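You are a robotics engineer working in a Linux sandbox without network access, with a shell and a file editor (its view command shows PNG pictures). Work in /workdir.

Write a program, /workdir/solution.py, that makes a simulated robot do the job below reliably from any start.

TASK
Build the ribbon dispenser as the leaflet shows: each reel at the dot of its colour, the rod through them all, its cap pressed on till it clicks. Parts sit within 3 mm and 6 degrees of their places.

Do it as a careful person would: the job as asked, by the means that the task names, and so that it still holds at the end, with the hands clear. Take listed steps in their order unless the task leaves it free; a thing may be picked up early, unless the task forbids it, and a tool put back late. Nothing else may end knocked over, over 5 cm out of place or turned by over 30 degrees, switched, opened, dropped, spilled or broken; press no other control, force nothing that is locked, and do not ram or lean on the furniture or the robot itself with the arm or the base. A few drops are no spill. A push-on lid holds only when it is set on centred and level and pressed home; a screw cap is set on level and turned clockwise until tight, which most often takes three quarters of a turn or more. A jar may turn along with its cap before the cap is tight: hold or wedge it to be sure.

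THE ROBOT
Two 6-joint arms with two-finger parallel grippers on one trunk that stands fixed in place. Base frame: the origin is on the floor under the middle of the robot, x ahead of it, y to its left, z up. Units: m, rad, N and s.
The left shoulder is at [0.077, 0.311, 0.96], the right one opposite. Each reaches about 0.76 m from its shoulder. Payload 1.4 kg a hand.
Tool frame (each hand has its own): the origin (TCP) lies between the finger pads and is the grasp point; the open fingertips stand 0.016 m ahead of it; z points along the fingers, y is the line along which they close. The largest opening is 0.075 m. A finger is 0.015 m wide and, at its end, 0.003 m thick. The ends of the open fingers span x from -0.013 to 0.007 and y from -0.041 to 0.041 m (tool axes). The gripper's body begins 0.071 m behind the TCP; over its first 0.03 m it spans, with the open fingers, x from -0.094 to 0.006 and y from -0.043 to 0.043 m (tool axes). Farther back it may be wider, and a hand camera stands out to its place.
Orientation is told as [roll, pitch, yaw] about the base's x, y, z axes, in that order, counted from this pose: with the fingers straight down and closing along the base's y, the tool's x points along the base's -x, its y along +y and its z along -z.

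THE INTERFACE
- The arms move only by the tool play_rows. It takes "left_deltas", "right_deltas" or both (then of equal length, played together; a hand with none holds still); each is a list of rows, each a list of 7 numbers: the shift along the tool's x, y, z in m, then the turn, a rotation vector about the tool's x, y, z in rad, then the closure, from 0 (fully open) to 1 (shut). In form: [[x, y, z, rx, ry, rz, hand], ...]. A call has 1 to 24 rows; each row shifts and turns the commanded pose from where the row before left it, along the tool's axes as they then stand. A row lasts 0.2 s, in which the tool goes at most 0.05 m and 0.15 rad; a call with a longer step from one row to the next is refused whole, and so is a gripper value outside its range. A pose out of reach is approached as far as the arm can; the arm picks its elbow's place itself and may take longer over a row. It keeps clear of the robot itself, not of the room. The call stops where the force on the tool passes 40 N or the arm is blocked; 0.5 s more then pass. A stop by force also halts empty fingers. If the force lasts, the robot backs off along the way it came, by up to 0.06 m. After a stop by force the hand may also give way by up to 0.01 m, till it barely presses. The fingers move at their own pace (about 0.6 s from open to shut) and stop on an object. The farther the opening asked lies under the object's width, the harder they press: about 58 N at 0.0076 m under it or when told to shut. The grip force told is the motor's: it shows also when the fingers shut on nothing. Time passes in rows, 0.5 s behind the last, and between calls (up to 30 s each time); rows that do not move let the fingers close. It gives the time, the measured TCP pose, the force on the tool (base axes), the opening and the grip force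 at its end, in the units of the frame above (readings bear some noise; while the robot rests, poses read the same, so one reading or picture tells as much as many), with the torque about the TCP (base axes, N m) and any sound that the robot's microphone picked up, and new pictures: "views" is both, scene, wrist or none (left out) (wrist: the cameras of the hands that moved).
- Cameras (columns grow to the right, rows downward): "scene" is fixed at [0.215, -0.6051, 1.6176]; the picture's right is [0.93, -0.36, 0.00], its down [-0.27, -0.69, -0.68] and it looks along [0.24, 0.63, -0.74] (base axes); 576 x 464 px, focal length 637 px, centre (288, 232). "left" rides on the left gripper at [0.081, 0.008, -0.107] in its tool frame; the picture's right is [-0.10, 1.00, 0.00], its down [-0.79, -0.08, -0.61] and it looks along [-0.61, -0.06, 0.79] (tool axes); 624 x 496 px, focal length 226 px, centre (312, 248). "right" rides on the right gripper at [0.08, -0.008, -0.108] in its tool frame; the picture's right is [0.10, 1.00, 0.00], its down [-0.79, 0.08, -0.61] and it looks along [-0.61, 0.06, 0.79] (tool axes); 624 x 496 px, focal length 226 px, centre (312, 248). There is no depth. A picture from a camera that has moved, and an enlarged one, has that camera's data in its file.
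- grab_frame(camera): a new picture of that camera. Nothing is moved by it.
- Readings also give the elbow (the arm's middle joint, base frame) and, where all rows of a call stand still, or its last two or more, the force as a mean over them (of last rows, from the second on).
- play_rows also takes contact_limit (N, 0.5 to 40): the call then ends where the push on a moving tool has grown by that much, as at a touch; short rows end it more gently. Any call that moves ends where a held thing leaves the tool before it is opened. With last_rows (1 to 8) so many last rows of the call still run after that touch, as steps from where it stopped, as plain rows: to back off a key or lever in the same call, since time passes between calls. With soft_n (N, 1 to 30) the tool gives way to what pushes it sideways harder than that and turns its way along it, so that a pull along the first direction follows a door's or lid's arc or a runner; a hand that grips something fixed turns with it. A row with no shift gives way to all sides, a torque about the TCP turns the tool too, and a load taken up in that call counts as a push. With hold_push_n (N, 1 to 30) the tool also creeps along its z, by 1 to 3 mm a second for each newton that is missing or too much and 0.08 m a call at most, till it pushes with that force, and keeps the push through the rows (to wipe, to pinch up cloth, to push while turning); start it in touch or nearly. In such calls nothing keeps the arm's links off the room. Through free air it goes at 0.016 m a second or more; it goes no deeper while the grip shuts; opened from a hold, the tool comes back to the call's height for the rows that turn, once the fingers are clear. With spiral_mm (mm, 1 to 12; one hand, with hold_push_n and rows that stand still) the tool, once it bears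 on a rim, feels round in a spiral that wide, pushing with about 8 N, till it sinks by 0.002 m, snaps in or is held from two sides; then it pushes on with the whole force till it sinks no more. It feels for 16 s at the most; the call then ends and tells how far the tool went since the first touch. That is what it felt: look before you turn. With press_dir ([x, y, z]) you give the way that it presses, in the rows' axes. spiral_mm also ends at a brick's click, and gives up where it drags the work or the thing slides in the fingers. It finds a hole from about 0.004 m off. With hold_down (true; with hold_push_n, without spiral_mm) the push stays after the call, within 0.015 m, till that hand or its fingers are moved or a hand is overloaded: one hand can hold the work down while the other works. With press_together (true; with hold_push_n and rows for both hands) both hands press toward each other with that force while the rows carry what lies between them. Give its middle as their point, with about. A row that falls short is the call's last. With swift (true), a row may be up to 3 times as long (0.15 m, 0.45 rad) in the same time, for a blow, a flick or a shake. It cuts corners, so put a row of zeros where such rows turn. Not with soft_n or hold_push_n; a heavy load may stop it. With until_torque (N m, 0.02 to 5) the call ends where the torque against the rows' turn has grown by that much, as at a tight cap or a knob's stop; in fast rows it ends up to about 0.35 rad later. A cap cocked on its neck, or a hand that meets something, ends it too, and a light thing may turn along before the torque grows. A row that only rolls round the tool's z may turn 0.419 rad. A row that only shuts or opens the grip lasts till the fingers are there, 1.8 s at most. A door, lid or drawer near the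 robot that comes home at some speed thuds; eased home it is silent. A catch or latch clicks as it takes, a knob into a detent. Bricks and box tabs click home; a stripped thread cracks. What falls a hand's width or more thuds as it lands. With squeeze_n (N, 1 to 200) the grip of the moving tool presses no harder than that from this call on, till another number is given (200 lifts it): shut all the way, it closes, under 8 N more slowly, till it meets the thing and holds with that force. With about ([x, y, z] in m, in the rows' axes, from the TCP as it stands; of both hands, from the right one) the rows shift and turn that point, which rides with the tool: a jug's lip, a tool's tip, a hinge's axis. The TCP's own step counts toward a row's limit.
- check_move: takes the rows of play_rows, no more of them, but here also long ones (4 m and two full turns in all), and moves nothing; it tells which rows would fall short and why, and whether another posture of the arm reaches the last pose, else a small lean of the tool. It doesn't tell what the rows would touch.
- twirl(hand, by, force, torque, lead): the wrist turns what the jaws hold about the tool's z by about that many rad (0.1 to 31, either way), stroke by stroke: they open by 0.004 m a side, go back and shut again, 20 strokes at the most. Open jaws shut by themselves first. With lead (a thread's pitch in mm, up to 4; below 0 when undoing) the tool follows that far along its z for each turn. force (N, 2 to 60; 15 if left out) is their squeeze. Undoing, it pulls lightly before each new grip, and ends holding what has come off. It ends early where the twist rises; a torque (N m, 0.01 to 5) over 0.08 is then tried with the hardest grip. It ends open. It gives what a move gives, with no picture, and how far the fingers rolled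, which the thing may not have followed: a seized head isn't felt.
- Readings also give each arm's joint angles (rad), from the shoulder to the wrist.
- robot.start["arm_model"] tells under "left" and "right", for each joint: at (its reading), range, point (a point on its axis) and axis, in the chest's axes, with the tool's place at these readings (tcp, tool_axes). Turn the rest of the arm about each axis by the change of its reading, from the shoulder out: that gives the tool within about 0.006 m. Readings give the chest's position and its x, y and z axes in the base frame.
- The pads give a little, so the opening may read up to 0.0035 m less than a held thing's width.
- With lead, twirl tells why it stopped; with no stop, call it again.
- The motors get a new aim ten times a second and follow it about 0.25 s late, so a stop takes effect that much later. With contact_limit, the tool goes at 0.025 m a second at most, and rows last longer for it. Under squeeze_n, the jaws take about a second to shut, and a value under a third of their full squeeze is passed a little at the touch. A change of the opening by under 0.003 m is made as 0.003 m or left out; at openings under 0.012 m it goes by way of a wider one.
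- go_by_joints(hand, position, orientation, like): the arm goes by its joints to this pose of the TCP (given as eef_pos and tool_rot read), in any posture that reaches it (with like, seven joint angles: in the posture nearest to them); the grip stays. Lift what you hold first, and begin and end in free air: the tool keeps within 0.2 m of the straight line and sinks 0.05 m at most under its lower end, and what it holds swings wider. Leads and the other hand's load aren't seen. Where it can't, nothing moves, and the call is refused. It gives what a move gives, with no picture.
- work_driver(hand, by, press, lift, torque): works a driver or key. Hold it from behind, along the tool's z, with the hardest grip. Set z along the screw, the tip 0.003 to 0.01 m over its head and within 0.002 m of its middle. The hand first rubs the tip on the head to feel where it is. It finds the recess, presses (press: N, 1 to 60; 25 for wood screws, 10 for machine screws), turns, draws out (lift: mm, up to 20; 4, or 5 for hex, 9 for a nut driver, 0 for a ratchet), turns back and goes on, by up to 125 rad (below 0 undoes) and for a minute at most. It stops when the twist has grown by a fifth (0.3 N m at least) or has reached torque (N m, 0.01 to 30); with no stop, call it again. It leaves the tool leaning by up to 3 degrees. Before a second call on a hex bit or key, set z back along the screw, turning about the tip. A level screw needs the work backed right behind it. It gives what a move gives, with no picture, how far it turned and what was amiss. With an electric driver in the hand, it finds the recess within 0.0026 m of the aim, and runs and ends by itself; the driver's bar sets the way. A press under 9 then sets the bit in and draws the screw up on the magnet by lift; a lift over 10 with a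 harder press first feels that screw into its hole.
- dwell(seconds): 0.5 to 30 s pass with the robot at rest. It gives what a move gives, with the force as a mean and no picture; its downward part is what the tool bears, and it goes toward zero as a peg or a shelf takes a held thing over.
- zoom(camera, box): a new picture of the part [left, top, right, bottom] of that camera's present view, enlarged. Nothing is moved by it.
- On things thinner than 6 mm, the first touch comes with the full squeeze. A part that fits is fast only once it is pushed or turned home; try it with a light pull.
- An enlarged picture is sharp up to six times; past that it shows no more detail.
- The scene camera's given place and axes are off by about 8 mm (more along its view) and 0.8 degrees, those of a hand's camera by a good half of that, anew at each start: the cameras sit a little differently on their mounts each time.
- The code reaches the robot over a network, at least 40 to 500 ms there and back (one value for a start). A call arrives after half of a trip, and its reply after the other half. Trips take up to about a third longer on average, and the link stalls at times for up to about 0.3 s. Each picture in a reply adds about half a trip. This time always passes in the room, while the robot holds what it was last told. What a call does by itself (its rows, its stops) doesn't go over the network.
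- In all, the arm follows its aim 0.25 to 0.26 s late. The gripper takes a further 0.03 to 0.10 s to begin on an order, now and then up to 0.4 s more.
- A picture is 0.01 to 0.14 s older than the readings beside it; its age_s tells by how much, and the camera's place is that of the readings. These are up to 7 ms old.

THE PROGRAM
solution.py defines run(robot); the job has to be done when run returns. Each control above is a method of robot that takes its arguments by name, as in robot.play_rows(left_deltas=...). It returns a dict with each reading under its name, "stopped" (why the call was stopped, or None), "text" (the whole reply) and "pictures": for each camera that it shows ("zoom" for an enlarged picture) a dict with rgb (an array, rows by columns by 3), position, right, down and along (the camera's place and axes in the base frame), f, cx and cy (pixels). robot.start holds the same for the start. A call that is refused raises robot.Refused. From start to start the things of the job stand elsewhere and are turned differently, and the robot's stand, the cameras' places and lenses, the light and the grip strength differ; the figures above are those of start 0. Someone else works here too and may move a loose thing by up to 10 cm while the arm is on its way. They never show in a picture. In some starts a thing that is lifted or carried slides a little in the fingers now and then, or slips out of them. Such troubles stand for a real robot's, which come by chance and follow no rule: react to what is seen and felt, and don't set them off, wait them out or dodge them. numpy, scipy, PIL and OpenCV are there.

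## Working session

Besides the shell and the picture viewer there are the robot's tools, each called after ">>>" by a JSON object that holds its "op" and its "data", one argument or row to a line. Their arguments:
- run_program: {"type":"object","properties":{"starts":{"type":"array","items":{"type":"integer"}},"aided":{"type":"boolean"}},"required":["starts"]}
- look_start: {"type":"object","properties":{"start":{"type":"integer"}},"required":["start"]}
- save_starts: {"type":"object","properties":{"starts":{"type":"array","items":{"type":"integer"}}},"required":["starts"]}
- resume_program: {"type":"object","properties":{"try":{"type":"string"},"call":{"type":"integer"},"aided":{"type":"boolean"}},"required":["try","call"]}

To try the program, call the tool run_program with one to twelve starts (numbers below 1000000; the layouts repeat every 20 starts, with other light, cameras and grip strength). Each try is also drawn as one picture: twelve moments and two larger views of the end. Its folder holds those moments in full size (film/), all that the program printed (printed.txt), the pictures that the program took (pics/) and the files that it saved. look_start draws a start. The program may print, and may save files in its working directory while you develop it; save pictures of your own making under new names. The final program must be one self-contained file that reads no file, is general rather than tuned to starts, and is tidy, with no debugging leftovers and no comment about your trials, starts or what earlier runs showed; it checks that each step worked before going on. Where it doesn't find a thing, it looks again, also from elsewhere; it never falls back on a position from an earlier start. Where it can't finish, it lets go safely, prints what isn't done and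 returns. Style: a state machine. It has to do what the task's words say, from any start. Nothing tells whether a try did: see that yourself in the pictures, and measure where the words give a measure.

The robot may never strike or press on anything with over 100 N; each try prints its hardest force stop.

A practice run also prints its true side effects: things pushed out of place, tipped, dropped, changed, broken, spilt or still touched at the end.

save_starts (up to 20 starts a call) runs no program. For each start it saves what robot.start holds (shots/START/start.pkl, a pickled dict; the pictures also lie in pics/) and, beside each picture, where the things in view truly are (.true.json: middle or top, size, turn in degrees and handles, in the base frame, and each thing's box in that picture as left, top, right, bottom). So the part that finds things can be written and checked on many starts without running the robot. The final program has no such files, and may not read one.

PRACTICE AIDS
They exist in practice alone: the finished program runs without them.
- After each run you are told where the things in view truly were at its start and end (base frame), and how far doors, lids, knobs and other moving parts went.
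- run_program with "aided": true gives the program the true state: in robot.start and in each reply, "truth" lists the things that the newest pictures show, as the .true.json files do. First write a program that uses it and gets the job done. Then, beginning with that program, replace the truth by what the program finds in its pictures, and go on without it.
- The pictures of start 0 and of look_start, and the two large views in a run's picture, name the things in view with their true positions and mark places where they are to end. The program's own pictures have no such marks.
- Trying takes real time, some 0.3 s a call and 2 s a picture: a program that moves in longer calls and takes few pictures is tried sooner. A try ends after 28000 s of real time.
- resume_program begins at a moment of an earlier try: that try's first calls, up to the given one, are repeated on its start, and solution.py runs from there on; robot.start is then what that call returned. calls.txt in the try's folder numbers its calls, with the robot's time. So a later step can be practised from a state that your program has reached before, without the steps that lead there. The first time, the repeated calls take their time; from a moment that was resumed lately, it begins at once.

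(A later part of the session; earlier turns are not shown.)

```bash
cd /workdir && cat src/a_geom.py src/b_shape.py src/c_parts.py
```

```text
"""Builds the ribbon dispenser: cradle, end boards, dividers, reels, rod and cap."""

import collections
import functools
import heapq
import itertools

import cv2
import numpy as np
from scipy.linalg import block_diag
from scipy.spatial import ConvexHull
from scipy.spatial.transform import Rotation

X, Y, Z = np.eye(3)

# Kinds of edge: plain; seen only on the outline; too fine and repetitive for a wide search.
SHARP, ROUND, FINE = range(3)


# ---------------------------------------------------------------- poses

def rotation(vector):
    return cv2.Rodrigues(np.asarray(vector, float))[0]


def rotation_vector(matrix):
    return Rotation.from_matrix(matrix).as_rotvec()


def orthonormal(matrix):
    left, _, right = np.linalg.svd(matrix)
    return left @ right


def pose(position=(0, 0, 0), axes=np.eye(3)):
    result = np.eye(4)
    result[:3, :3], result[:3, 3] = axes, position
    return result


def inverse(frame):
    return pose(-frame[:3, :3].T @ frame[:3, 3], frame[:3, :3].T)


def place(frame, points):
    return np.asarray(points) @ frame[:3, :3].T + frame[:3, 3]


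def shifted(frame, shift):
    return pose(frame[:3, 3] + shift, frame[:3, :3])


def nudged(frame, step):
    """The frame shifted by step[:3] and turned about its origin by step[3:], in outer axes."""
    return pose(frame[:3, 3] + step[:3], rotation(step[3:]) @ frame[:3, :3])


def difference(frame, start):
    """The step that nudges start to frame."""
    return np.r_[frame[:3, 3] - start[:3, 3], rotation_vector(frame[:3, :3] @ start[:3, :3].T)]


def between(start, end, share):
    return nudged(start, share * difference(end, start))


def upright(x, y, z, yaw=0.0):
    return pose((x, y, z), rotation(Z * yaw))


def heading(frame):
    """How far the frame's y axis is turned about the vertical."""
    return np.arctan2(-frame[0, 1], frame[1, 1])


def wrapped(angle):
    return (angle + np.pi) % (2 * np.pi) - np.pi


def unit(vectors):
    return vectors / (np.linalg.norm(vectors, axis=-1, keepdims=True) + 1e-12)


# ---------------------------------------------------------------- shapes

class Shape:
    """Convex solids, which hide what lies behind them, and points along the edges.

    The points inside show the shape's colour; marks are (colour, points) of other colours."""

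    def __init__(self, colour, inside=()):
        self.colour, self.inside, self.marks = colour, np.array(inside), []
        self.solids, self.corners = [], []
        self.points, self.tangents = np.zeros((0, 3)), np.zeros((0, 3))
        self.sides = np.zeros((0, 2, 3))
        self.kinds = np.zeros(0, int)

    def bounds(self):
        corners = np.vstack(self.corners)
        return corners.min(0), corners.max(0)

    def edge(self, start, end, sides, spacing=0.003, kind=SHARP):
        """An edge between two faces, given by their normals."""
        start, end = np.asarray(start, float), np.asarray(end, float)
        count = max(1, round(np.linalg.norm(end - start) / spacing))
        share = (np.arange(count)[:, None] + 0.5) / count
        self.points = np.r_[self.points, start + share * (end - start)]
        self.tangents = np.r_[self.tangents, [unit(end - start)] * count]
        self.sides = np.r_[self.sides, [sides] * count]
        self.kinds = np.r_[self.kinds, [kind] * count]

    def circle(self, centre, normal, radius, count=16):
        """The rim of a dot or a hole on a face."""
        first = unit(np.cross(normal, X if abs(normal[0]) < 0.9 else Y))
        second = np.cross(normal, first)
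        for angle in np.arange(count) * 2 * np.pi / count:
            spoke = first * np.cos(angle) + second * np.sin(angle)
            point, along = centre + radius * spoke, np.cross(normal, spoke) * 1e-4
            self.edge(point - along, point + along, (normal, normal))

    def hull(self, corners):
        corners = np.asarray(corners, float)
        self.solids.append(np.unique(ConvexHull(corners).equations.round(7), axis=0))
        self.corners.append(corners)

    def box(self, *spans):
        self.hull(list(itertools.product(*spans)))

    def prism(self, outline, low, high, spacing=0.003, kind=SHARP, solid=True, taper=1.0):
        """A convex outline in (x, z), given anticlockwise, drawn out along y.

        The end at low is scaled by taper."""
        ring = np.array([(x, 0, z) for x, z in outline])
        lower, upper = ring * taper + low * Y, ring + high * Y
        normals = unit(np.cross(upper - lower, np.roll(ring, -1, 0) - ring))
        if solid:
            self.hull(np.r_[lower, upper])
        for k in range(len(ring)):
            self.edge(lower[k - 1], lower[k], (normals[k - 1], -Y), spacing, kind)
            self.edge(upper[k - 1], upper[k], (normals[k - 1], Y), spacing, kind)
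            smooth = normals[k - 1] @ normals[k] > 0.8
            self.edge(lower[k], upper[k], (normals[k - 1], normals[k]), spacing,
                      ROUND if smooth else kind)


def lattice(*spans):
    """Points spread evenly over a box, each side given as (low, high, count)."""
    return list(itertools.product(*(np.linspace(*span) for span in spans)))


def round_outline(radius, count=24):
    angles = np.arange(count) * 2 * np.pi / count
    return radius * np.c_[np.cos(angles), np.sin(angles)]


def hidden(points, eye, bodies):
    """Which points lie behind one of the bodies, each a (shape, pose), as seen from the eye."""
    result = np.zeros(len(points), bool)
    ends = points + unit(eye - points) * 0.0012
    for shape, frame in bodies:
        back = inverse(frame)
        start = place(back, eye)
        rays = place(back, ends) - start
        for planes in shape.solids:
            height = planes[:, :3] @ start + planes[:, 3] + 0.00005
            rate = rays @ planes[:, :3].T
            reach = -height / np.where(np.abs(rate) < 1e-12, 1e-12, rate)
            enter = np.where(rate <= -1e-12, reach, 0).max(1)
            leave = np.where(rate > -1e-12, reach, 1).min(1)
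            result |= np.maximum(enter, 0) < np.minimum(leave, 1)
    return result



def gap(points, bodies):
    """The least distance from the points to the boxes round the bodies."""
    result = 1.0
    for shape, frame in bodies:
        low, high = shape.bounds
        local = place(inverse(frame), points)
        result = min(result, np.linalg.norm(local - np.clip(local, low, high), axis=1).min())
    return result

# ---------------------------------------------------------------- the parts of the kit
# Every part has its y axis along the rod and its origin on the rod's line, except the cradle,
# whose origin is under its middle. In the cradle, y points to the red end and -x to the dots.

TABLE = 0.74
REEL_COLOURS = ("red", "orange", "yellow", "green", "blue", "purple")
CRADLE_HALF_LENGTH, CRADLE_HALF_WIDTH = 0.1215, 0.042
CRADLE_FOOT = 0.002  # the rounded lower edge, which the pictures don't show
WALL_TOP, FLOOR_TOP = 0.028, 0.012
PITCH = 0.0344
BOARD_SLOT = 0.1047
HOLE_HEIGHT = 0.0287
BOARD_HEIGHT, BOARD_THICKNESS = 0.066, 0.009
DIVIDER_HEIGHT, DIVIDER_THICKNESS = 0.054, 0.006
REEL_RADIUS, REEL_WIDTH = 0.0245, 0.024
ROD_HALF_LENGTH, ROD_RADIUS, ROD_REST_HEIGHT = 0.127, 0.004, 0.016
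HEAD_LENGTH, HEAD_RADIUS = 0.018, 0.010
CAP_LENGTH, CAP_RADIUS = 0.020, 0.009


def bay(index):
    return (2.5 - index) * PITCH


def cradle_shape():
    shape = Shape("brown", lattice((-0.027, 0.034, 4), (-0.113, 0.113, 12), (0.008, 0.027, 2)))
    length, width, top = CRADLE_HALF_LENGTH, CRADLE_HALF_WIDTH - 0.0001, WALL_TOP - 0.0004
    inner_length, inner_width = length - 0.0117, 0.0295
    shape.prism([(-width, 0.0003), (width, 0.0003), (width, top), (-width, top)],
                -length, length, 0.004, solid=False)
    shape.box((-width, width), (-length, length), (0, FLOOR_TOP))
    for side in (-1, 1):
        shape.box((side * inner_width, side * width), (-length, length), (0, top))
        shape.box((-width, width), (side * inner_length, side * length), (0, top))
        shape.edge((side * inner_width, -inner_length, top), (side * inner_width, inner_length, top),
                   (Z, -side * X), 0.006, FINE)
        shape.edge((-inner_width, side * inner_length, top), (inner_width, side * inner_length, top),
                   (Z, -side * Y), 0.004, FINE)
    block = [(0.0066, FLOOR_TOP), (0.031, FLOOR_TOP - 0.001), (0.031, top + 0.0003), (0.0224, top + 0.0003)]
    for y, colour in zip(map(bay, range(6)), REEL_COLOURS):
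        shape.marks.append((colour, [(-0.036, y, WALL_TOP)]))
        shape.circle(np.array([-0.036, y, WALL_TOP + 0.0004]), Z, 0.005)
        shape.circle(np.array([-0.0425, y, 0.015]), -X, 0.008)
        for outline in (block, [(-x, z) for x, z in block[::-1]]):
            shape.prism(outline, y - 0.0138, y + 0.0138, 0.006, FINE)
    return shape


def plate_shape(colour, height, thickness, hole, corner=0.012):
    half, bottom, top = 0.029, -HOLE_HEIGHT, height - HOLE_HEIGHT
    shape = Shape(colour, lattice((-0.023, 0.023, 4), (0, 0, 1), (bottom + 0.014, top - 0.005, 5)))
    right = [(half - 0.0012, bottom), (half, bottom + 0.0012)]
    right += [(half - corner + corner * np.cos(a), top - corner + corner * np.sin(a))
              for a in np.linspace(0, np.pi / 2, 5)]
    shape.prism(right + [(-x, z) for x, z in right[::-1]], -thickness / 2, thickness / 2)
    for side in (-1, 1):
        shape.circle(side * Y * thickness / 2, side * Y, hole, 10)
    return shape


def reel_shape(colour):
    shape = Shape(colour, [(x, y, z) for x, z in round_outline(0.018, 10) for y in (-0.008, 0, 0.008)])
    half = REEL_WIDTH / 2
    for side in (-1, 1):
        shape.prism(round_outline(REEL_RADIUS, 32), *sorted((side * half, side * (half - 0.0012))))
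        shape.circle(side * Y * half, side * Y, 0.0089)
    shape.prism(round_outline(REEL_RADIUS - 0.002, 32), -half + 0.0012, half - 0.0012, kind=ROUND)
    return shape


def rod_shape():
    """The head is at +y."""
    shape = Shape("brass", lattice((0, 0, 1), (-0.12, 0.105, 30), (0, 0, 1)))
    shape.marks.append(("black", lattice((-0.004, 0.004, 2), (0.114, 0.122, 2), (0, 0, 1))))
    neck, cone = ROD_HALF_LENGTH - HEAD_LENGTH, -ROD_HALF_LENGTH + 0.0053
    shape.prism(round_outline(ROD_RADIUS, 16), cone, neck, 0.004, ROUND)
    shape.prism(round_outline(ROD_RADIUS, 16), -ROD_HALF_LENGTH, cone, 0.0015, ROUND, taper=0.38)
    shape.prism(round_outline(HEAD_RADIUS, 20), neck, ROD_HALF_LENGTH, 0.002, ROUND)
    return shape


def cap_shape():
    """The opening is at +y."""
    shape = Shape("black", lattice((-0.005, 0.005, 3), (-0.007, 0.007, 3), (-0.004, 0.004, 2)))
    shape.prism(round_outline(CAP_RADIUS, 20), -CAP_LENGTH / 2 + 0.002, CAP_LENGTH / 2, 0.002, ROUND)
    shape.prism(round_outline(CAP_RADIUS, 20), -CAP_LENGTH / 2, -CAP_LENGTH / 2 + 0.002, 0.002, ROUND,
                taper=0.78)
    return shape


@functools.cache
def gripper_points(opening):
    """Points on the fingers, the gripper's body and the camera, in the tool frame."""
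    depths = np.linspace(0.016, -0.066, 18)
    far, thick = (np.interp(-depths, (-0.016, -0.004, 0.011, 0.04, 0.066), values) for values in (
        (-0.005, -0.016, -0.026, -0.047, -0.085), (0.003, 0.005, 0.007, 0.019, 0.030)))
    fingers = [(x, side * (opening / 2 + y), z) for z, back, width in zip(depths, far, thick)
               for x in np.linspace(back, 0.006, 4) for y in (0, width) for side in (-1, 1)]
    return np.array(fingers + lattice((-0.094, 0.008, 6), (-0.05, 0.05, 6), (-0.071, -0.11, 2))
                    + lattice((-0.08, -0.008, 3), (-0.036, 0.036, 3), (-0.14, -0.22, 3))
                    + lattice((0.06, 0.115, 4), (-0.032, 0.032, 4), (-0.088, -0.145, 3)))


def gripper_shape(opening, margin=0.002):
    """The fingers and the gripper's body in the tool frame, as a blind for the cameras."""
    shape = Shape("black")
    for side in (-1, 1):
        sections = [(0.016 + margin, -0.008, 0.003), (-0.008, -0.022, 0.007),
                    (-0.035, -0.048, 0.019), (-0.066, -0.094, 0.030)]
        for pair in zip(sections, sections[1:]):
            shape.hull([(x, side * (opening / 2 + y), z) for z, far, thick in pair
                        for x in (far - margin, 0.007 + margin) for y in (-margin / 2, thick + margin)])
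    shape.box((-0.094, 0.010), (-0.055, 0.055), (-0.062, -0.14))
    return shape


def finger_outline(opening):
    """The edges of the fingers as their own camera sees them."""
    shape = Shape("black")
    for side in (-1, 1):
        line = [(-0.0382, 0, -0.03), (-0.0158, 0, 0.004), (-0.0048, 0, 0.016), (0.0057, 0, 0.016),
                (0.0057, 0.0027, 0.016), (0.006, 0.0072, -0.0111), (0.006, 0.0193, -0.04)]
        line = [(x, side * (opening / 2 + y), z) for x, y, z in line]
        for start, end in zip(line, line[1:]):
            shape.edge(start, end, (X, X), 0.0015)
    return shape
```

```bash
cd /workdir && cat src/d_vision.py
```

```text
# ---------------------------------------------------------------- pictures

# Hue in degrees, saturation and brightness, each as (low, high), with the table taken as white.
COLOURS = {
    "brown": ((12, 29), (0.30, 1.0), (0.0, 0.68)),
    "tan": ((28, 42), (0.30, 0.85), (0.33, 1.3)),
    "brass": ((32, 52), (0.35, 1.0), (0.15, 1.3)),
    "red": ((-15, 11), (0.35, 1.0), (0.2, 1.5)),
    "orange": ((18, 33), (0.42, 1.0), (0.5, 1.5)),
    "yellow": ((42, 64), (0.35, 1.0), (0.3, 1.5)),
    "green": ((75, 135), (0.25, 1.0), (0.15, 1.5)),
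    "blue": ((200, 240), (0.25, 1.0), (0.15, 1.5)),
    "purple": ((255, 310), (0.20, 1.0), (0.15, 1.5)),
    "black": ((-60, 360), (0.0, 0.45), (0.0, 0.33)),
}
HAND_FOCAL = 226.0
DIRECTIONS = 12
OUTLINE_BLUR = 0.4  # px
SURE = 0.6  # the score from which a sighting is believed


def white_point(rgb):
    pixels = rgb.reshape(-1, 3)[::7].astype(np.float32) + 1
    light = pixels.mean(1)
    return np.median(pixels[light >= np.percentile(light, 60)], 0)


def picture_frame(picture):
    return pose(picture["position"], orthonormal(np.c_[picture["right"], picture["down"], picture["along"]]))


class View:
    """A picture with the best known pose of its camera. Blinds ride with the camera."""

    def __init__(self, picture, frame, white=None, blinds=()):
        self.rgb = picture["rgb"]
        self.frame, self.blinds = frame, list(blinds)
        self.focal = picture["f"]
        self.centre = np.array([picture["cx"], picture["cy"]]) - 0.5
        self.size = np.array(self.rgb.shape[1::-1])
        self.scale = max(1.0, self.focal / HAND_FOCAL) ** 0.6
        self.white = white_point(self.rgb) if white is None else white
        self.image = cv2.GaussianBlur(self.rgb.astype(np.float32), (0, 0), 0.7) / self.white
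        self.colour_maps = {}

    def register(self, seen, known):
        """Moves the camera so that a thing that it saw at one pose lies at the known one."""
        correction = known @ inverse(seen)
        self.frame = correction @ self.frame

    def project(self, points):
        local = place(inverse(self.frame), points)
        return self.centre + self.focal * local[..., :2] / np.maximum(local[..., 2:], 1e-3)

    def rays(self, pixels):
        local = np.c_[(pixels - self.centre) / self.focal, np.ones(len(pixels))]
        return local @ self.frame[:3, :3].T

    def inside(self, pixels, margin=4):
        return ((pixels > margin) & (pixels < self.size - 1 - margin)).all(-1)

    def sees(self, points, bodies=()):
        blinds = [(shape, self.frame @ frame) for shape, frame in self.blinds]
        result = self.inside(self.project(points))
        result[result] = ~hidden(points[result], self.frame[:3, 3], [*bodies, *blinds])
        return result

    def read(self, layer, pixels, *index):
        """The values of a map at the nearest pixels."""
        spots = np.clip(np.rint(pixels), 0, self.size - 1).astype(int)
        return layer[(*index, spots[..., 1], spots[..., 0])]

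    def colour(self, name):
        """How well each pixel has this colour, from 0 to 1."""
        if name not in self.colour_maps:
            hsv = cv2.cvtColor(cv2.GaussianBlur(self.image, (0, 0), 0.6) + 0.01, cv2.COLOR_RGB2HSV)
            hsv[..., 0] = (hsv[..., 0] + 30) % 360 - 30
            result = 1.0
            for k, ((low, high), soft) in enumerate(zip(COLOURS[name], (5.0, 0.12, 0.12))):
                outside = np.maximum(low - hsv[..., k], hsv[..., k] - high)
                result = result * np.clip(1 - outside / soft, 0, 1)
            self.colour_maps[name] = result
        return self.colour_maps[name]

    def edges(self):
        """For each direction, how clear an edge crosses it near each pixel, from 0 to 1."""
        image = np.sqrt(cv2.GaussianBlur(self.image, (0, 0), 0.6 * self.scale))
        across, down = (cv2.Sobel(image, -1, *order) * self.scale / 8 for order in ((1, 0), (0, 1)))
        layers = []
        for angle in np.arange(DIRECTIONS) * np.pi / DIRECTIONS:
            normal = np.linalg.norm(across * np.cos(angle) + down * np.sin(angle), axis=2)
            along = np.linalg.norm(down * np.cos(angle) - across * np.sin(angle), axis=2)
            strength = np.maximum(normal - along, 0).astype(np.float32)
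            layers.append(cv2.GaussianBlur(strength / (strength + 0.03), (0, 0), 0.7 * self.scale))
        return np.array(layers)

    def edge_strength(self, pixels, normals):
        turn = np.arctan2(normals[..., 1], normals[..., 0]) / np.pi * DIRECTIONS
        return self.read(self.edges, pixels, np.rint(turn).astype(int) % DIRECTIONS)

    def nearest_edges(self, pixels, normals, radius):
        """How far along each normal the picture has an edge, and how strong it is."""
        steps = np.arange(-radius - 1.5, radius + 1.51, 0.5)
        profile = 0
        for aside in (-self.scale, 0, self.scale):
            spots = (pixels + aside * normals[:, ::-1] * (1, -1))[:, None] + normals[:, None] * steps[:, None]
            profile = profile + cv2.remap(self.image, spots.astype(np.float32), None, cv2.INTER_CUBIC,
                                          borderMode=cv2.BORDER_REPLICATE) / 3
        slope = np.linalg.norm(profile[:, 2:] - profile[:, :-2], axis=2)
        before, middle, after, steps = slope[:, :-2], slope[:, 1:-1], slope[:, 2:], steps[2:-2]
        merit = np.minimum(middle, 0.2) * np.exp(-(steps / radius) ** 2)
        merit *= (middle >= before) & (middle > after)
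        best = np.arange(len(pixels)), merit.argmax(1)
        bend = np.minimum(before[best] - 2 * middle[best] + after[best], -1e-6)
        offsets = steps[best[1]] + np.clip(0.25 * (before[best] - after[best]) / bend, -0.5, 0.5)
        return offsets, middle[best] * (merit[best] > 0)


# ---------------------------------------------------------------- fitting shapes to pictures

def facing(shape, frame, points, view):
    """Which edge points face the camera, and which of these lie on the outline."""
    towards = unit(view.frame[:3, 3] - points) @ frame[:3, :3]
    front = (shape.sides * towards[..., None, :]).sum(-1)
    outline = (front[..., 0] > 0) != (front[..., 1] > 0)
    return np.where(shape.kinds == ROUND, outline, front.max(-1) > 0.02), outline


def edge_normals(shape, frame, points, view):
    """The pixels of the edge points, and the edges' outward normals in the picture."""
    pixels = view.project(points)
    along = unit(view.project(points + shape.tangents @ frame[:3, :3].T * 1e-4) - pixels)
    normals = along[..., ::-1] * (1, -1)
    outward = view.project(points + shape.sides.sum(1) @ frame[:3, :3].T * 1e-4) - pixels
    return pixels, normals * np.where((normals * outward).sum(-1, keepdims=True) < 0, -1, 1)


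def visible_edges(shape, frame, view, others, fine=True):
    """Points, pixels, normals and outline flags of the edges that the view should show."""
    points = place(frame, shape.points)
    shown, outline = facing(shape, frame, points, view)
    shown &= fine | (shape.kinds != FINE)
    shown[shown] = view.sees(points[shown], [(shape, frame), *others])
    pixels, normals = edge_normals(shape, frame, points, view)
    return points[shown], pixels[shown], normals[shown], (outline & (shape.kinds != FINE))[shown]


def pixel_rates(view, frame, points, normals):
    """How the pixels move along their normals when the frame is nudged."""
    local = place(inverse(view.frame), points)
    slope = np.c_[normals, -(normals * local[:, :2]).sum(1) / local[:, 2]] * view.focal / local[:, 2:]
    slope = slope @ view.frame[:3, :3].T
    return np.c_[slope, np.cross(points - frame[:3, 3], slope)]


def stiffness(frame, spread):
    """The weight of a guess with this spread of shifts and turns along its own axes."""
    axes = np.kron(np.eye(2), frame[:3, :3])
    return axes @ np.diag(np.asarray(spread, float) ** -2) @ axes.T


Sighting = collections.namedtuple("Sighting", "frame score count weight")


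def refine(shape, frame, guess, spread, views, others, radii):
    """Pulls the shape's edges onto those of the pictures, within ever smaller radii.

    Blur makes an outline look a little wider or narrower; that is fitted as a seventh unknown."""
    prior = block_diag(stiffness(guess, spread), OUTLINE_BLUR ** -2)
    for radius in radii:
        rows = []
        for view in views:
            points, pixels, normals, outline = visible_edges(shape, frame, view, others, radius < 2.6)
            if len(points):
                offsets, strengths = view.nearest_edges(pixels, normals, radius * view.scale)
                weights = np.clip(strengths / 0.1, 0, 1) * (strengths > 0.02) * min(0.5, 60 / len(points))
                rates = pixel_rates(view, frame, points, normals)
                rows.append(np.c_[rates / view.scale, outline, offsets / view.scale, weights])
        if not rows:
            return Sighting(frame, 0.0, 0, prior[:6, :6])
        rows = np.vstack(rows)
        rates, offsets, weights = rows[:, :7], rows[:, 7], rows[:, 8]
        step, drift = np.zeros(7), np.r_[difference(frame, guess), 0]
        for _ in range(5):
            trust = weights / (1 + ((offsets - rates @ step) / (0.3 * radius)) ** 2) / (0.3 * radius) ** 2
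            weight = rates.T @ (rates * trust[:, None]) + prior
            step = np.linalg.solve(weight, rates.T @ (trust * offsets) - prior @ drift)
        frame = nudged(frame, step[:6])
    hits = (np.abs(offsets - rates @ step) < 0.8) & (weights > 0)
    return Sighting(frame, hits.mean() * colour_share(shape, frame, views, others), len(hits),
                    np.linalg.inv(np.linalg.inv(weight)[:6, :6]))


def colour_share(shape, frame, views, others):
    """How well the shape shows its colours, where three quarters count as all."""
    result = 1.0
    for spots in ([(shape.colour, shape.inside)] if len(shape.inside) else [], shape.marks):
        values = []
        for view, (colour, points) in itertools.product(views, spots):
            points = place(frame, points)
            values += list(view.read(view.colour(colour), view.project(points[view.sees(points, others)])))
        result *= min(1.0, np.mean(values) / 0.75) if values else 1.0
    return result


def likely_shifts(shape, frame, view, others, reach, count=3):
    """The poses, within reach (m) across the view, at which the outline matches best."""
    points, pixels, normals, outline = visible_edges(shape, frame, view, others, False)
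    if len(points) < 8:
        return []
    every = slice(None, None, max(1, len(points) // 150))
    points, pixels, normals, outline = points[every], pixels[every], normals[every], outline[every]
    span = reach * view.focal / np.median(place(inverse(view.frame), points)[:, 2])
    stride = max(view.scale, span / 30)
    steps = np.arange(-np.ceil(span / stride), np.ceil(span / stride) + 1) * stride
    shifts = np.stack(np.meshgrid(steps, steps), -1)
    spots = pixels + shifts[:, :, None]
    merit = view.edge_strength(spots, normals).mean(-1)
    if outline.any():
        colour, step = view.colour(shape.colour), normals[outline] * 2 * view.scale
        merit += 0.4 * view.read(colour, spots[:, :, outline] - step).mean(-1)
        merit -= 0.15 * view.read(colour, spots[:, :, outline] + 1.5 * step).mean(-1)
    merit = merit.astype(np.float32)
    peaks = np.argwhere(merit >= cv2.dilate(merit, np.ones((5, 5), np.uint8)))
    peaks = sorted(map(tuple, peaks), key=lambda peak: -merit[peak])[:count]
    return [(points, shifts[peak]) for peak in peaks if merit[peak] > 0.75 * merit.max()]


def locate(shape, guess, spread, views, others=(), reach=0.0):
    """Finds the shape near the guess. The first view is searched as far as reach (m)."""
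    starts = [guess]
    for points, shift in likely_shifts(shape, guess, views[0], others, reach) if reach else []:
        rates = np.vstack([pixel_rates(views[0], guess, points, np.tile(axis, (len(points), 1)))
                           for axis in np.eye(2)]) / np.sqrt(len(points))
        wanted = np.repeat(shift, len(points)) / np.sqrt(len(points))
        starts.append(nudged(guess, np.linalg.solve(rates.T @ rates + stiffness(guess, spread) * 4,
                                                    rates.T @ wanted)))
    tries = [refine(shape, start, guess, spread, views[:1], others, (5, 4, 3, 2.5, 2)) for start in starts]
    best = max(tries, key=lambda sighting: sighting.score * min(1.0, sighting.count / 30))
    return refine(shape, best.frame, guess, spread, views, others, (3, 2, 1.5, 1.5, 1.2))



def table_matches(shape, rests, view, others):
    """Poses on the table at which the shape matches the view, best first.

    Each of the rests is a way for the shape to lie at x = y = 0."""
    colour = view.colour(shape.colour)
    step = max(0.003, np.ptp(shape.inside, axis=0).min() / 4)
    grid = np.mgrid[0.15:0.85:step, -0.55:0.55:step, 0:1].reshape(3, -1).T
    middle = place(rests[0], shape.inside.mean(0))
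    grid = grid[view.read(colour, view.project(grid + middle)) > 0.5]
    grid = grid[view.sees(grid + middle, others)]
    tiles = grid[:, 0] // 0.05 * 100 + grid[:, 1] // 0.05
    matches = []
    for tile, rest in itertools.product(np.unique(tiles), rests):
        shifts = grid[tiles == tile]
        pixels = view.project(shifts[:, None] + place(rest, shape.inside))
        cover = (view.read(colour, pixels) * view.inside(pixels)).mean(1)
        shifts, cover = shifts[cover > 0.5], cover[cover > 0.5]
        if len(shifts):
            frame = shifted(rest, shifts[0])
            points = place(frame, shape.points)
            chosen = np.flatnonzero(facing(shape, frame, points, view)[1] & (shape.kinds != FINE))
            chosen = chosen[::max(1, len(chosen) // 50)]
            normals = edge_normals(shape, frame, points, view)[1][chosen]
            pixels = view.project(points[chosen] + (shifts - shifts[0])[:, None])
            merit = cover + view.edge_strength(pixels, normals).mean(1)
            merit -= view.read(colour, pixels + 3 * view.scale * normals).mean(1)
            matches.append((merit.max(), shifted(rest, shifts[merit.argmax()])))
    return [frame for _, frame in sorted(matches, key=lambda match: -match[0])]


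def search(shape, rests, spread, view, others, tries=8):
    """Sightings of things of this shape on the table, the likeliest first."""
    found, tried = [], []
    for guess in table_matches(shape, rests, view, others):
        if len(tried) == tries:
            break
        if view.sees(place(guess, shape.inside), [(shape, frame) for frame in found]).mean() < 0.5 or any(
                np.abs(difference(guess, old) / (0.01, 0.01, 0.01, 0.3, 0.3, 0.3)).max() < 1 for old in tried):
            continue
        tried.append(guess)
        sighting = locate(shape, guess, spread, [view], others, reach=0.006)
        if sighting.score > SURE and sighting.count > 15:
            found.append(sighting.frame)
            yield sighting


def corroborate(shape, rests, spread, first, views, others):
    """What all the views that show the place make of a sighting. Its count is that of the views that agree."""
    guess = levelled(first.frame, rests)
    sightings = [locate(shape, guess, spread, [view], others, 0.01) for view in views
                 if view.sees(place(guess, shape.inside), others).mean() > 0.7]
    sure = [sighting for sighting in sightings if sighting.score > SURE]
    if not sure:
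        return Sighting(guess, 0.0, 0, None)
    frame = nudged(guess, np.median([difference(sighting.frame, guess) for sighting in sure], 0))
    scores = [sighting.score * (np.linalg.norm(difference(sighting.frame, frame) / spread) < 2)
              for sighting in sightings]
    return Sighting(levelled(frame, rests), np.mean(scores), np.sum(np.array(scores) > SURE), None)


def levelled(frame, rests):
    """The frame as it would be if it rested exactly on the table."""
    return upright(*frame[:2, 3], rests[0][2, 3], heading(frame))
```

```bash
cd /workdir && cat src/e_hand.py src/f_bench.py
```

```text
# ---------------------------------------------------------------- the hands

FULL_OPENING = 0.075
CLEAR_HEIGHT = TABLE + 0.125
MOVING_JOINTS = [0, 1, 3, 4, 5, 6]
ELBOW_UP = np.array([0.0, 0.5, 1.5, 0.9, 1.57, 0.0])
DOWN = np.diag([-1.0, 1.0, -1.0])
# How far each joint's command must lead before the joint follows, and the spread of its play.
FRICTION_LEAD = np.array([0.003, 0.015, 0.007, 0.006, 0.005, 0.005])
JOINT_PLAY = np.array([0.002, 0.003, 0.003, 0.004, 0.003, 0.003])


class Setback(Exception):
    """A step did not work out as planned."""


def tool_axes(yaw=0.0, pitch=0.0, roll=0.0):
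    """Fingers down, tipped away from the hand's camera by pitch, and turned by yaw."""
    return rotation(Z * yaw) @ rotation(-Y * pitch) @ rotation(X * roll) @ DOWN


class Chain:
    """The kinematics of an arm."""

    def __init__(self, model, chest):
        self.zero, self.limits = (np.array(model[key])[MOVING_JOINTS] for key in ("at", "range"))
        self.points = place(chest, model["point"])[MOVING_JOINTS]
        self.axes = unit(np.array(model["axis"]) @ chest[:3, :3].T)[MOVING_JOINTS]
        self.tool = chest @ pose(model["tcp"], orthonormal(np.transpose(model["tool_axes"])))

    def forward(self, joints):
        """The tool's pose, and how each joint nudges it."""
        frame, points, axes = np.eye(4), [], []
        for point, axis, angle in zip(self.points, self.axes, joints - self.zero):
            points.append(place(frame, point))
            axes.append(frame[:3, :3] @ axis)
            turn = rotation(axis * angle)
            frame = frame @ pose(point - turn @ point, turn)
        frame = frame @ self.tool
        return frame, np.c_[np.cross(axes, frame[:3, 3] - points), axes].T

    def solve(self, target, joints):
        for _ in range(25):
            frame, rates = self.forward(joints)
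            error = difference(target, frame)
            if np.abs(error).max() < 1e-6:
                return joints
            step = np.linalg.solve(rates.T @ rates + 1e-6 * np.eye(6), rates.T @ error)
            joints = joints + step * min(1.0, 0.5 / np.abs(step).max())
        return None


class Hand:
    """An arm with its gripper and camera. Poses are true ones, as far as calibration tells."""

    def __init__(self, robot, side):
        start = robot.start
        self.robot, self.side = robot, side
        self.outward = 1 if side == "left" else -1
        self.chain = Chain(start["arm_model"][side],
                           pose(start["chest position"], np.transpose(start["chest axes"])))
        self.base = self.chain.points[0]
        self.errors = np.zeros(15)  # of the six joint readings, the arm's place and the camera's mount
        self.doubt = np.diag([0.05, 0.02, 0.025, 0.06, 0.04, 0.05, 0.025, 0.025, 0.006,
                              0.005, 0.005, 0.005, 0.007, 0.007, 0.007]) ** 2
        self.friction = FRICTION_LEAD
        self.note(start)
        self.command = self.chain.forward(self.joints)[0]
        self.closure = 1 - min(1.0, self.opening / FULL_OPENING)
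        picture = start["pictures"][side]
        self.white = white_point(picture["rgb"])
        self.told_mount = inverse(self.command) @ picture_frame(picture)

    def note(self, reply):
        self.reply = reply
        axes = Rotation.from_euler("xyz", reply[self.side + "_tool_rot"]).as_matrix() @ DOWN
        self.joints = np.array(reply[self.side + "_joint angles"])[MOVING_JOINTS]
        self.note_pose(pose(reply[self.side + "_eef_pos"], axes))
        self.opening = reply[self.side + "_grip_width"]
        self.force = np.array(reply[self.side + "_wrist_force"])

    def note_pose(self, reading):
        joints = self.chain.solve(reading, self.joints)
        if joints is not None:
            self.joints = joints

    # -- calibration

    def tool_at(self, joints):
        frame, rates = self.chain.forward(joints + self.errors[:6])
        return shifted(frame, self.errors[6:9]), rates

    @property
    def tool(self):
        return self.tool_at(self.joints)[0]

    @property
    def mount(self):
        return nudged(self.told_mount, self.errors[9:])

    def joints_for(self, target):
        """The joint readings that put the tool there, or None where it is out of reach."""
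        way = target[:3, 3] - self.base
        bearing = np.arctan2(way[1], way[0])
        guess = ELBOW_UP + (-bearing, 0, 0, 0, 0, wrapped(heading(target) - bearing))
        joints = self.chain.solve(shifted(target, -self.errors[6:9]), guess)
        return None if joints is None else joints - self.errors[:6]

    def leeway(self, target):
        """How far (rad) the joints stay from their limits with the tool there."""
        joints = self.joints_for(target)
        if joints is None:
            return -1.0
        low, high = self.chain.limits.T
        return min((joints - low - (0, 0, 0.5, 0, 0, 0)).min(), (high - joints - (0, 0, 0, 0.1, 0, 0)).min())

    def rates_at(self, point):
        """How each of the errors nudges a frame that rides with the camera at this point."""
        tool, arm = self.tool_at(self.joints)
        mount = np.kron(np.eye(2), tool[:3, :3])
        for rates, origin in ((arm, tool), (mount, tool @ self.mount)):
            rates[:3] += np.cross(rates[3:].T, point - origin[:3, 3]).T
        return np.c_[arm, np.eye(6)[:, :3], mount]

    def learn(self, sighting, truth, own=False):
        """Corrects the calibration by a sighting of a thing whose pose is known, unless they disagree.

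        Of the hand's own fingers, only the camera's mount can be learnt."""
        rates, error = self.rates_at(sighting.frame[:3, 3]), difference(truth, sighting.frame)
        rates[:, :9] *= not own
        noise = rates[:, :6] * JOINT_PLAY ** 2 @ rates[:, :6].T + 4 * np.linalg.inv(sighting.weight)
        weight = np.linalg.inv(rates @ self.doubt @ rates.T + noise)
        if sighting.score < SURE or error @ weight @ error > 40:
            return False
        gain = self.doubt @ rates.T @ weight
        self.errors = self.errors + gain @ error
        self.doubt = self.doubt - gain @ rates @ self.doubt
        return True

    def learn_mount(self):
        """Measures where the camera sits, from how it sees the fingers."""
        view = self.look(place(self.tool, lattice((-0.04, 0.01, 2), (-0.06, 0.06, 2), (-0.04, 0.02, 2))))
        view.blinds = ()
        sighting = locate(finger_outline(self.opening), self.tool, [0.006] * 3 + [0.03] * 3, [view], reach=0.012)
        note("fingers", round(sighting.score, 2), mm(difference(sighting.frame, self.tool)))
        return sighting.score > 0.8 and self.learn(sighting, self.tool, own=True)

    # -- seeing

    def look(self, points=None):
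        """A view of this hand's camera, enlarged round the points if any are given."""
        if points is None:
            picture = self.robot.grab_frame(camera=self.side)["pictures"][self.side]
            self.white = white_point(picture["rgb"])
        else:
            picture = self.robot.zoom(camera=self.side, box=self.box_round(points))["pictures"]["zoom"]
        self.note_pose(picture_frame(picture) @ inverse(self.told_mount))
        return View(picture, self.tool @ self.mount, self.white,
                    [(gripper_shape(self.opening), inverse(self.mount))])

    def box_round(self, points):
        whole = self.robot.start["pictures"][self.side]
        size = np.array(whole["rgb"].shape[1::-1])
        local = place(inverse(self.tool @ self.mount), points)
        pixels = np.clip(size / 2 + whole["f"] * local[:, :2] / np.maximum(local[:, 2:], 0.01), 0, size)
        half = size / 2 * np.clip(((np.ptp(pixels, axis=0) + 16) / size).max(), 0.2, 1.0)
        middle = np.clip((pixels.min(0) + pixels.max(0)) / 2, half, size - half)
        return [float(value) for value in (*(middle - half), *(middle + half))]

    # -- moving

    def play(self, commands, **options):
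        """Sends the tool through these commanded poses, one a row."""
        rows = []
        for command in commands:
            step, self.command = inverse(self.command) @ command, command
            rows.append([*map(float, (*step[:3, 3], *rotation_vector(step[:3, :3]), self.closure))])
        for first in range(0, len(rows), 24):
            self.note(self.robot.play_rows(**{self.side + "_deltas": rows[first:first + 24]}, **options))
            if self.reply["stopped"]:
                self.command = self.chain.forward(self.joints)[0]
                break
        return self.reply["stopped"]

    def steer(self, goal, pace=0.03, free=True, **options):
        """Takes the joints to these readings, with commands that lead by the joints' friction.

        After a move in free air, what it missed by corrects the leads and the believed command."""
        way = np.tanh((goal - self.joints) / 0.003)
        far = np.abs(goal - self.joints) > 0.015
        lead = self.friction * way
        start, end = (self.chain.forward(joints + lead)[0] for joints in (self.joints, goal))
        stopped = self.play([*line(self.command, start, 0.04), *line(start, end, pace)], **options)
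        if free and not stopped:
            miss = np.clip(self.joints - goal, -0.02, 0.02)
            self.friction = np.clip(self.friction - 0.2 * miss * way * far, 0.0, 0.03)
            self.command = self.chain.forward(goal + lead + np.where(far, 0.3, 0.6) * miss)[0]
        return stopped

    def move(self, target, pace=0.03, **options):
        goal = self.joints_for(target)
        if goal is None:
            raise Setback(f"the {self.side} hand cannot reach its goal")
        return self.steer(goal, pace, **options)

    def settle(self, target, tolerance=0.001, point=(0, 0, 0), tries=6):
        """Brings this point of the tool frame within the tolerance (one, or one per axis) of its place."""
        for _ in range(tries):
            error = difference(target @ pose(point), self.tool @ pose(point))
            if np.linalg.norm(error[:3] / tolerance) < 1 and np.linalg.norm(error[3:]) < 0.015:
                return True
            self.move(between(self.tool, target, 0.7), 0.01)
        return False

    def relax(self):
        """Takes the command back to where the arm is, so that it no longer pushes."""
        self.steer(self.joints, free=False)

    def lifted(self, frame, height):
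        """The frame raised to this height at least, and drawn in toward the arm's base if need be."""
        raised = shifted(frame, Z * max(0.0, height - frame[2, 3]))
        inward = unit((self.base - frame[:3, 3]) * (1, 1, 0))
        for way in np.arange(0, 0.2, 0.01):
            if self.leeway(shifted(raised, inward * way)) > 0:
                return shifted(raised, inward * way)
        return raised

    def travel(self, target, height=CLEAR_HEIGHT):
        """Goes up, across above everything on the table, and down to the target."""
        if self.tool[2, 3] < height - 0.012:
            self.move(self.lifted(self.tool, height), 0.02)
        if target[2, 3] < height - 0.012:
            self.move(self.lifted(target, height))
        self.move(target, 0.02 if target[2, 3] < height - 0.012 else 0.03)

    def park(self):
        home = pose((self.base[0] + 0.24, self.base[1] + 0.06 * self.outward, TABLE + 0.2), tool_axes())
        if np.linalg.norm(difference(home, self.tool)) > 0.06:
            self.travel(home)

    def give_way(self, target):
        """Parks, unless there is room for the other hand at its target."""
        if self.outward * (self.tool[1, 3] - target[1, 3]) < 0.25:
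            self.park()

    def vantage(self, point, distance, yaw=0.0, pitch=0.0, roll=0.0, slant=0.2):
        """A pose, tipped more if need be, from which the camera sees the point at this slant to the fingers."""
        ahead = self.mount[:3, 3] + distance * unit(np.array([-slant, 0.0, 1.0]))
        for tipped in np.arange(pitch, 1.0, 0.05):
            axes = tool_axes(yaw, tipped, roll)
            if self.leeway(pose(point - axes @ ahead, axes)) > 0.03:
                return pose(point - axes @ ahead, axes)
        return None

    def set_opening(self, opening, **options):
        self.closure = float(np.clip(1 - opening / FULL_OPENING, 0, 1))
        self.play([self.command], **options)

    def grip(self, width, squeeze=200):
        """Shuts the fingers and tells whether they hold something of this width."""
        self.set_opening(0.0, squeeze_n=squeeze)
        return self.holds(width)

    def holds(self, width):
        return width - 0.0042 < self.opening < width + 0.002


def line(start, end, pace):
    """Poses from start (left out) to end, at most pace (m) apart."""
    step = difference(end, start)
    count = int(np.ceil(max(np.linalg.norm(step[:3]) / pace, np.linalg.norm(step[3:]) / (3 * pace), 1e-6)))
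    return [nudged(start, step * k / count) for k in range(1, count + 1)]


# ---------------------------------------------------------------- the bench

STANDING = (0.008, 0.008, 0.0012, 0.008, 0.008, 0.15)  # the spread of a thing's pose on the table
ON_TABLE = (0.005, 0.005, 0.004, 0.01, 0.012, 0.03)  # and that of the cradle's in a close view
# Where the cameras are aimed, round after round: how far beyond the cradle, and how far to the left.
SURVEY_ROUNDS = (
    ((-0.18, 0.14), (-0.18, 0.3), (-0.07, 0.27), (-0.07, 0.15),
     (-0.18, -0.1), (-0.18, -0.26), (-0.07, -0.24), (-0.07, -0.11)),
    ((-0.25, -0.2), (-0.13, -0.33), (-0.25, 0.24), (-0.13, 0.38)),
    ((0.03, 0.36), (0.06, 0.1), (-0.22, 0.02), (0.06, -0.07), (0.03, -0.32)),
)


class Thing:
    """A loose part. Its frame is None while it is not known where it is."""

    def __init__(self, name, shape, height, turn=np.pi, step=np.pi / 12):
        self.name, self.shape = name, shape
        self.rests = [upright(0, 0, TABLE + height, yaw) for yaw in np.arange(0, turn - 1e-6, step)]
        self.frame = None
        self.seat = None  # its pose in the cradle, once it is there


class Bench:
    """What is known of the things on the table, and the ways to find out more."""

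    def __init__(self, robot):
        self.left, self.right = self.hands = Hand(robot, "left"), Hand(robot, "right")
        board = plate_shape("brown", BOARD_HEIGHT, BOARD_THICKNESS, 0.0052)
        divider = plate_shape("tan", DIVIDER_HEIGHT, DIVIDER_THICKNESS, 0.0067)
        self.cradle = Thing("cradle", cradle_shape(), CRADLE_FOOT, 2 * np.pi, np.pi / 18)
        self.boards = [Thing("end board", board, HOLE_HEIGHT) for _ in range(2)]
        self.dividers = [Thing("divider", divider, HOLE_HEIGHT) for _ in range(5)]
        self.reels = [Thing(colour + " reel", reel_shape(colour), REEL_RADIUS) for colour in REEL_COLOURS]
        self.rod = Thing("rod", rod_shape(), ROD_REST_HEIGHT, 2 * np.pi, np.pi / 45)
        self.cap = Thing("cap", cap_shape(), CAP_RADIUS)
        self.parts = [self.rod, *self.reels, *self.boards, *self.dividers, self.cap]

    def other(self, hand):
        return self.right if hand is self.left else self.left

    def bodies(self, *without):
        """The shapes and poses of the things whose places are known."""
        return [(thing.shape, thing.frame if thing.seat is None else self.cradle.frame @ thing.seat)
                for thing in (self.cradle, *self.parts) if thing.frame is not None and thing not in without]

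    def discover_cradle(self, hand):
        """Searches the table for the cradle, from one place after another."""
        for x, y in ((0.48, 0.03), (0.38, 0.0), (0.6, 0.0), (0.48, 0.15), (0.48, -0.12)):
            vantage = hand.vantage(np.array([x, y, TABLE]), 0.38, -0.3 * hand.outward)
            if vantage is not None:
                hand.travel(vantage)
                spread = [0.02] * 3 + [0.06, 0.06, 0.2]
                for sighting in search(self.cradle.shape, self.cradle.rests, spread, hand.look(), []):
                    return sighting
        raise Setback("the cradle is not to be seen")

    def calibrate(self, hand):
        """Learns the errors of the arm's readings from views of the cradle."""
        cradle, sighting = self.cradle, self.discover_cradle(hand)
        if cradle.frame is None:
            cradle.frame = levelled(sighting.frame, cradle.rests)
        hand.learn(sighting, cradle.frame)
        views = ((0.30, -0.3, 0.0, 0.0), (0.24, 0.4, 0.1, 0.0), (0.26, -1.2, 0.3, 0.0), (0.23, 0.0, 0.6, 0.0),
                 (0.30, -0.3, 0.1, -0.5), (0.22, -0.8, 0.0, 0.3), (0.21, 0.0, 0.1, 0.0))
        mounted, learnt = False, 0
        for distance, yaw, pitch, roll in views:
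            vantage = hand.vantage(cradle.frame[:3, 3] + 0.02 * Z, distance, yaw * hand.outward, pitch,
                                   roll * hand.outward)
            if vantage is not None:
                hand.travel(vantage)
                mounted = mounted or hand.learn_mount()
                sighting = locate(cradle.shape, cradle.frame, [0.01] * 3 + [0.04] * 3, [hand.look()], reach=0.02)
                note(hand.side, round(sighting.score, 2), mm(difference(sighting.frame, cradle.frame)))
                learnt += hand.learn(sighting, cradle.frame)
        note(learnt, mm(hand.errors), mm(np.sqrt(np.diag(hand.doubt))))

    def inspect(self, hand, thing, spread=STANDING, reach=0.012):
        """Takes a close look at the thing where it was last seen, and tells whether it is there."""
        box = place(thing.frame, list(itertools.product(*np.transpose(thing.shape.bounds) + (-reach, reach))))
        view, others = hand.look(box), self.bodies(thing)
        sighting = locate(thing.shape, levelled(thing.frame, thing.rests), spread, [view], others, reach)
        note("inspect", thing.name, round(sighting.score, 2), sighting.count, mm(difference(sighting.frame, thing.frame)))
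        show(thing.name.replace(" ", "_"), view, [(thing.shape, sighting.frame)], others)
        if sighting.score > SURE and sighting.count > 30:
            thing.frame = sighting.frame
        return thing.frame is sighting.frame

    def confirm(self, hand, thing, reach=0.012):
        """Makes sure that the thing is where it was last seen."""
        if not self.inspect(hand, thing, reach=reach):
            raise Setback(f"the {thing.name} is not where it was")

    def watch(self, hand, point):
        """Posts the hand where its camera sees the point from beyond the cradle's end."""
        vantage = hand.vantage(point, 0.39, -1.2 * hand.outward, 0.35, slant=0.5)
        if vantage is None:
            raise Setback(f"the {hand.side} hand cannot get a view")
        if hand.opening < 0.07:
            hand.set_opening(FULL_OPENING)
        hand.travel(vantage)

    def close_view(self, hand, points, loose=()):
        """An enlarged view of the points and the cradle near them, and the cradle's sighting in it."""
        cradle = self.cradle
        along = place(inverse(cradle.frame), points)[:, 1].mean()
        along = np.clip(along, 0.09 - CRADLE_HALF_LENGTH, CRADLE_HALF_LENGTH - 0.09)
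        near = place(cradle.frame, lattice((-0.045, 0.045, 2), (along - 0.07, along + 0.07, 2), (0, 0.03, 2)))
        view = hand.look(np.r_[near, points])
        view.blinds += [(gripper_shape(self.other(hand).opening, 0.005), inverse(view.frame) @ self.other(hand).tool)]
        sighting = locate(cradle.shape, cradle.frame, ON_TABLE, [view], [*self.bodies(cradle), *loose], 0.012)
        note("close view", hand.side, round(sighting.score, 2), sighting.count, mm(difference(sighting.frame, cradle.frame)))
        if sighting.score < SURE:
            show("bad", view, [(cradle.shape, sighting.frame)], [*self.bodies(cradle), *loose])
            raise Setback("the cradle is not where it was")
        return view, sighting.frame

    def pick_out(self, views):
        """Gives the missing parts the places on which most views agree."""
        missing = [thing for thing in self.parts if thing.frame is None]
        for shape in dict.fromkeys(thing.shape for thing in missing):
            if shape is self.cap.shape and self.rod.frame is None:
                continue  # the rod's head looks like the cap
            alike = [thing for thing in missing if thing.shape is shape]
            rests, others, candidates = alike[0].rests, self.bodies(), []
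            for view in views:
                agreed = [(shape, found.frame) for found in candidates if found.score > 0.7 and found.count > 1]
                if len(agreed) < len(alike):
                    candidates += [corroborate(shape, rests, STANDING, sighting, views, others) for sighting in
                                   search(shape, rests, STANDING, view, others + agreed, 4 + 2 * len(alike))]
            for found in sorted(candidates, key=lambda found: -found.score * min(found.count, 3)):
                if alike and found.score > 0.5 and found.count > 1 and gap(
                        place(found.frame, shape.inside), self.bodies()) > 0.008:
                    thing = alike.pop()
                    thing.frame = found.frame
                    note("found", thing.name, round(found.score, 2), found.count, mm(thing.frame[:3, 3]), round(np.degrees(heading(thing.frame))))
        show("survey", views[-1], self.bodies())

    def survey(self, near=None):
        """Looks over the table, first round the given point, until the places of all the parts are known."""
        rounds = [[(self.cradle.frame[0, 3] + ahead, y) for ahead, y in spots] for spots in SURVEY_ROUNDS]
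        if near is not None:
            rounds.insert(0, [near[:2] + step for step in ((-0.08, -0.05), (-0.08, 0.05), (0.0, 0.0))])
        views = []
        for spots in rounds:
            for x, y in spots:
                hand, other = self.hands if y > 0 else self.hands[::-1]
                vantage = hand.vantage(np.array([max(x, 0.24), y, TABLE]), 0.28)
                if vantage is not None:
                    other.give_way(vantage)
                    hand.travel(vantage)
                    views.append(hand.look())
            self.pick_out(views)
            missing = [thing.name for thing in self.parts if thing.frame is None]
            if not missing:
                return
        raise Setback("not to be seen: " + ", ".join(missing))
```

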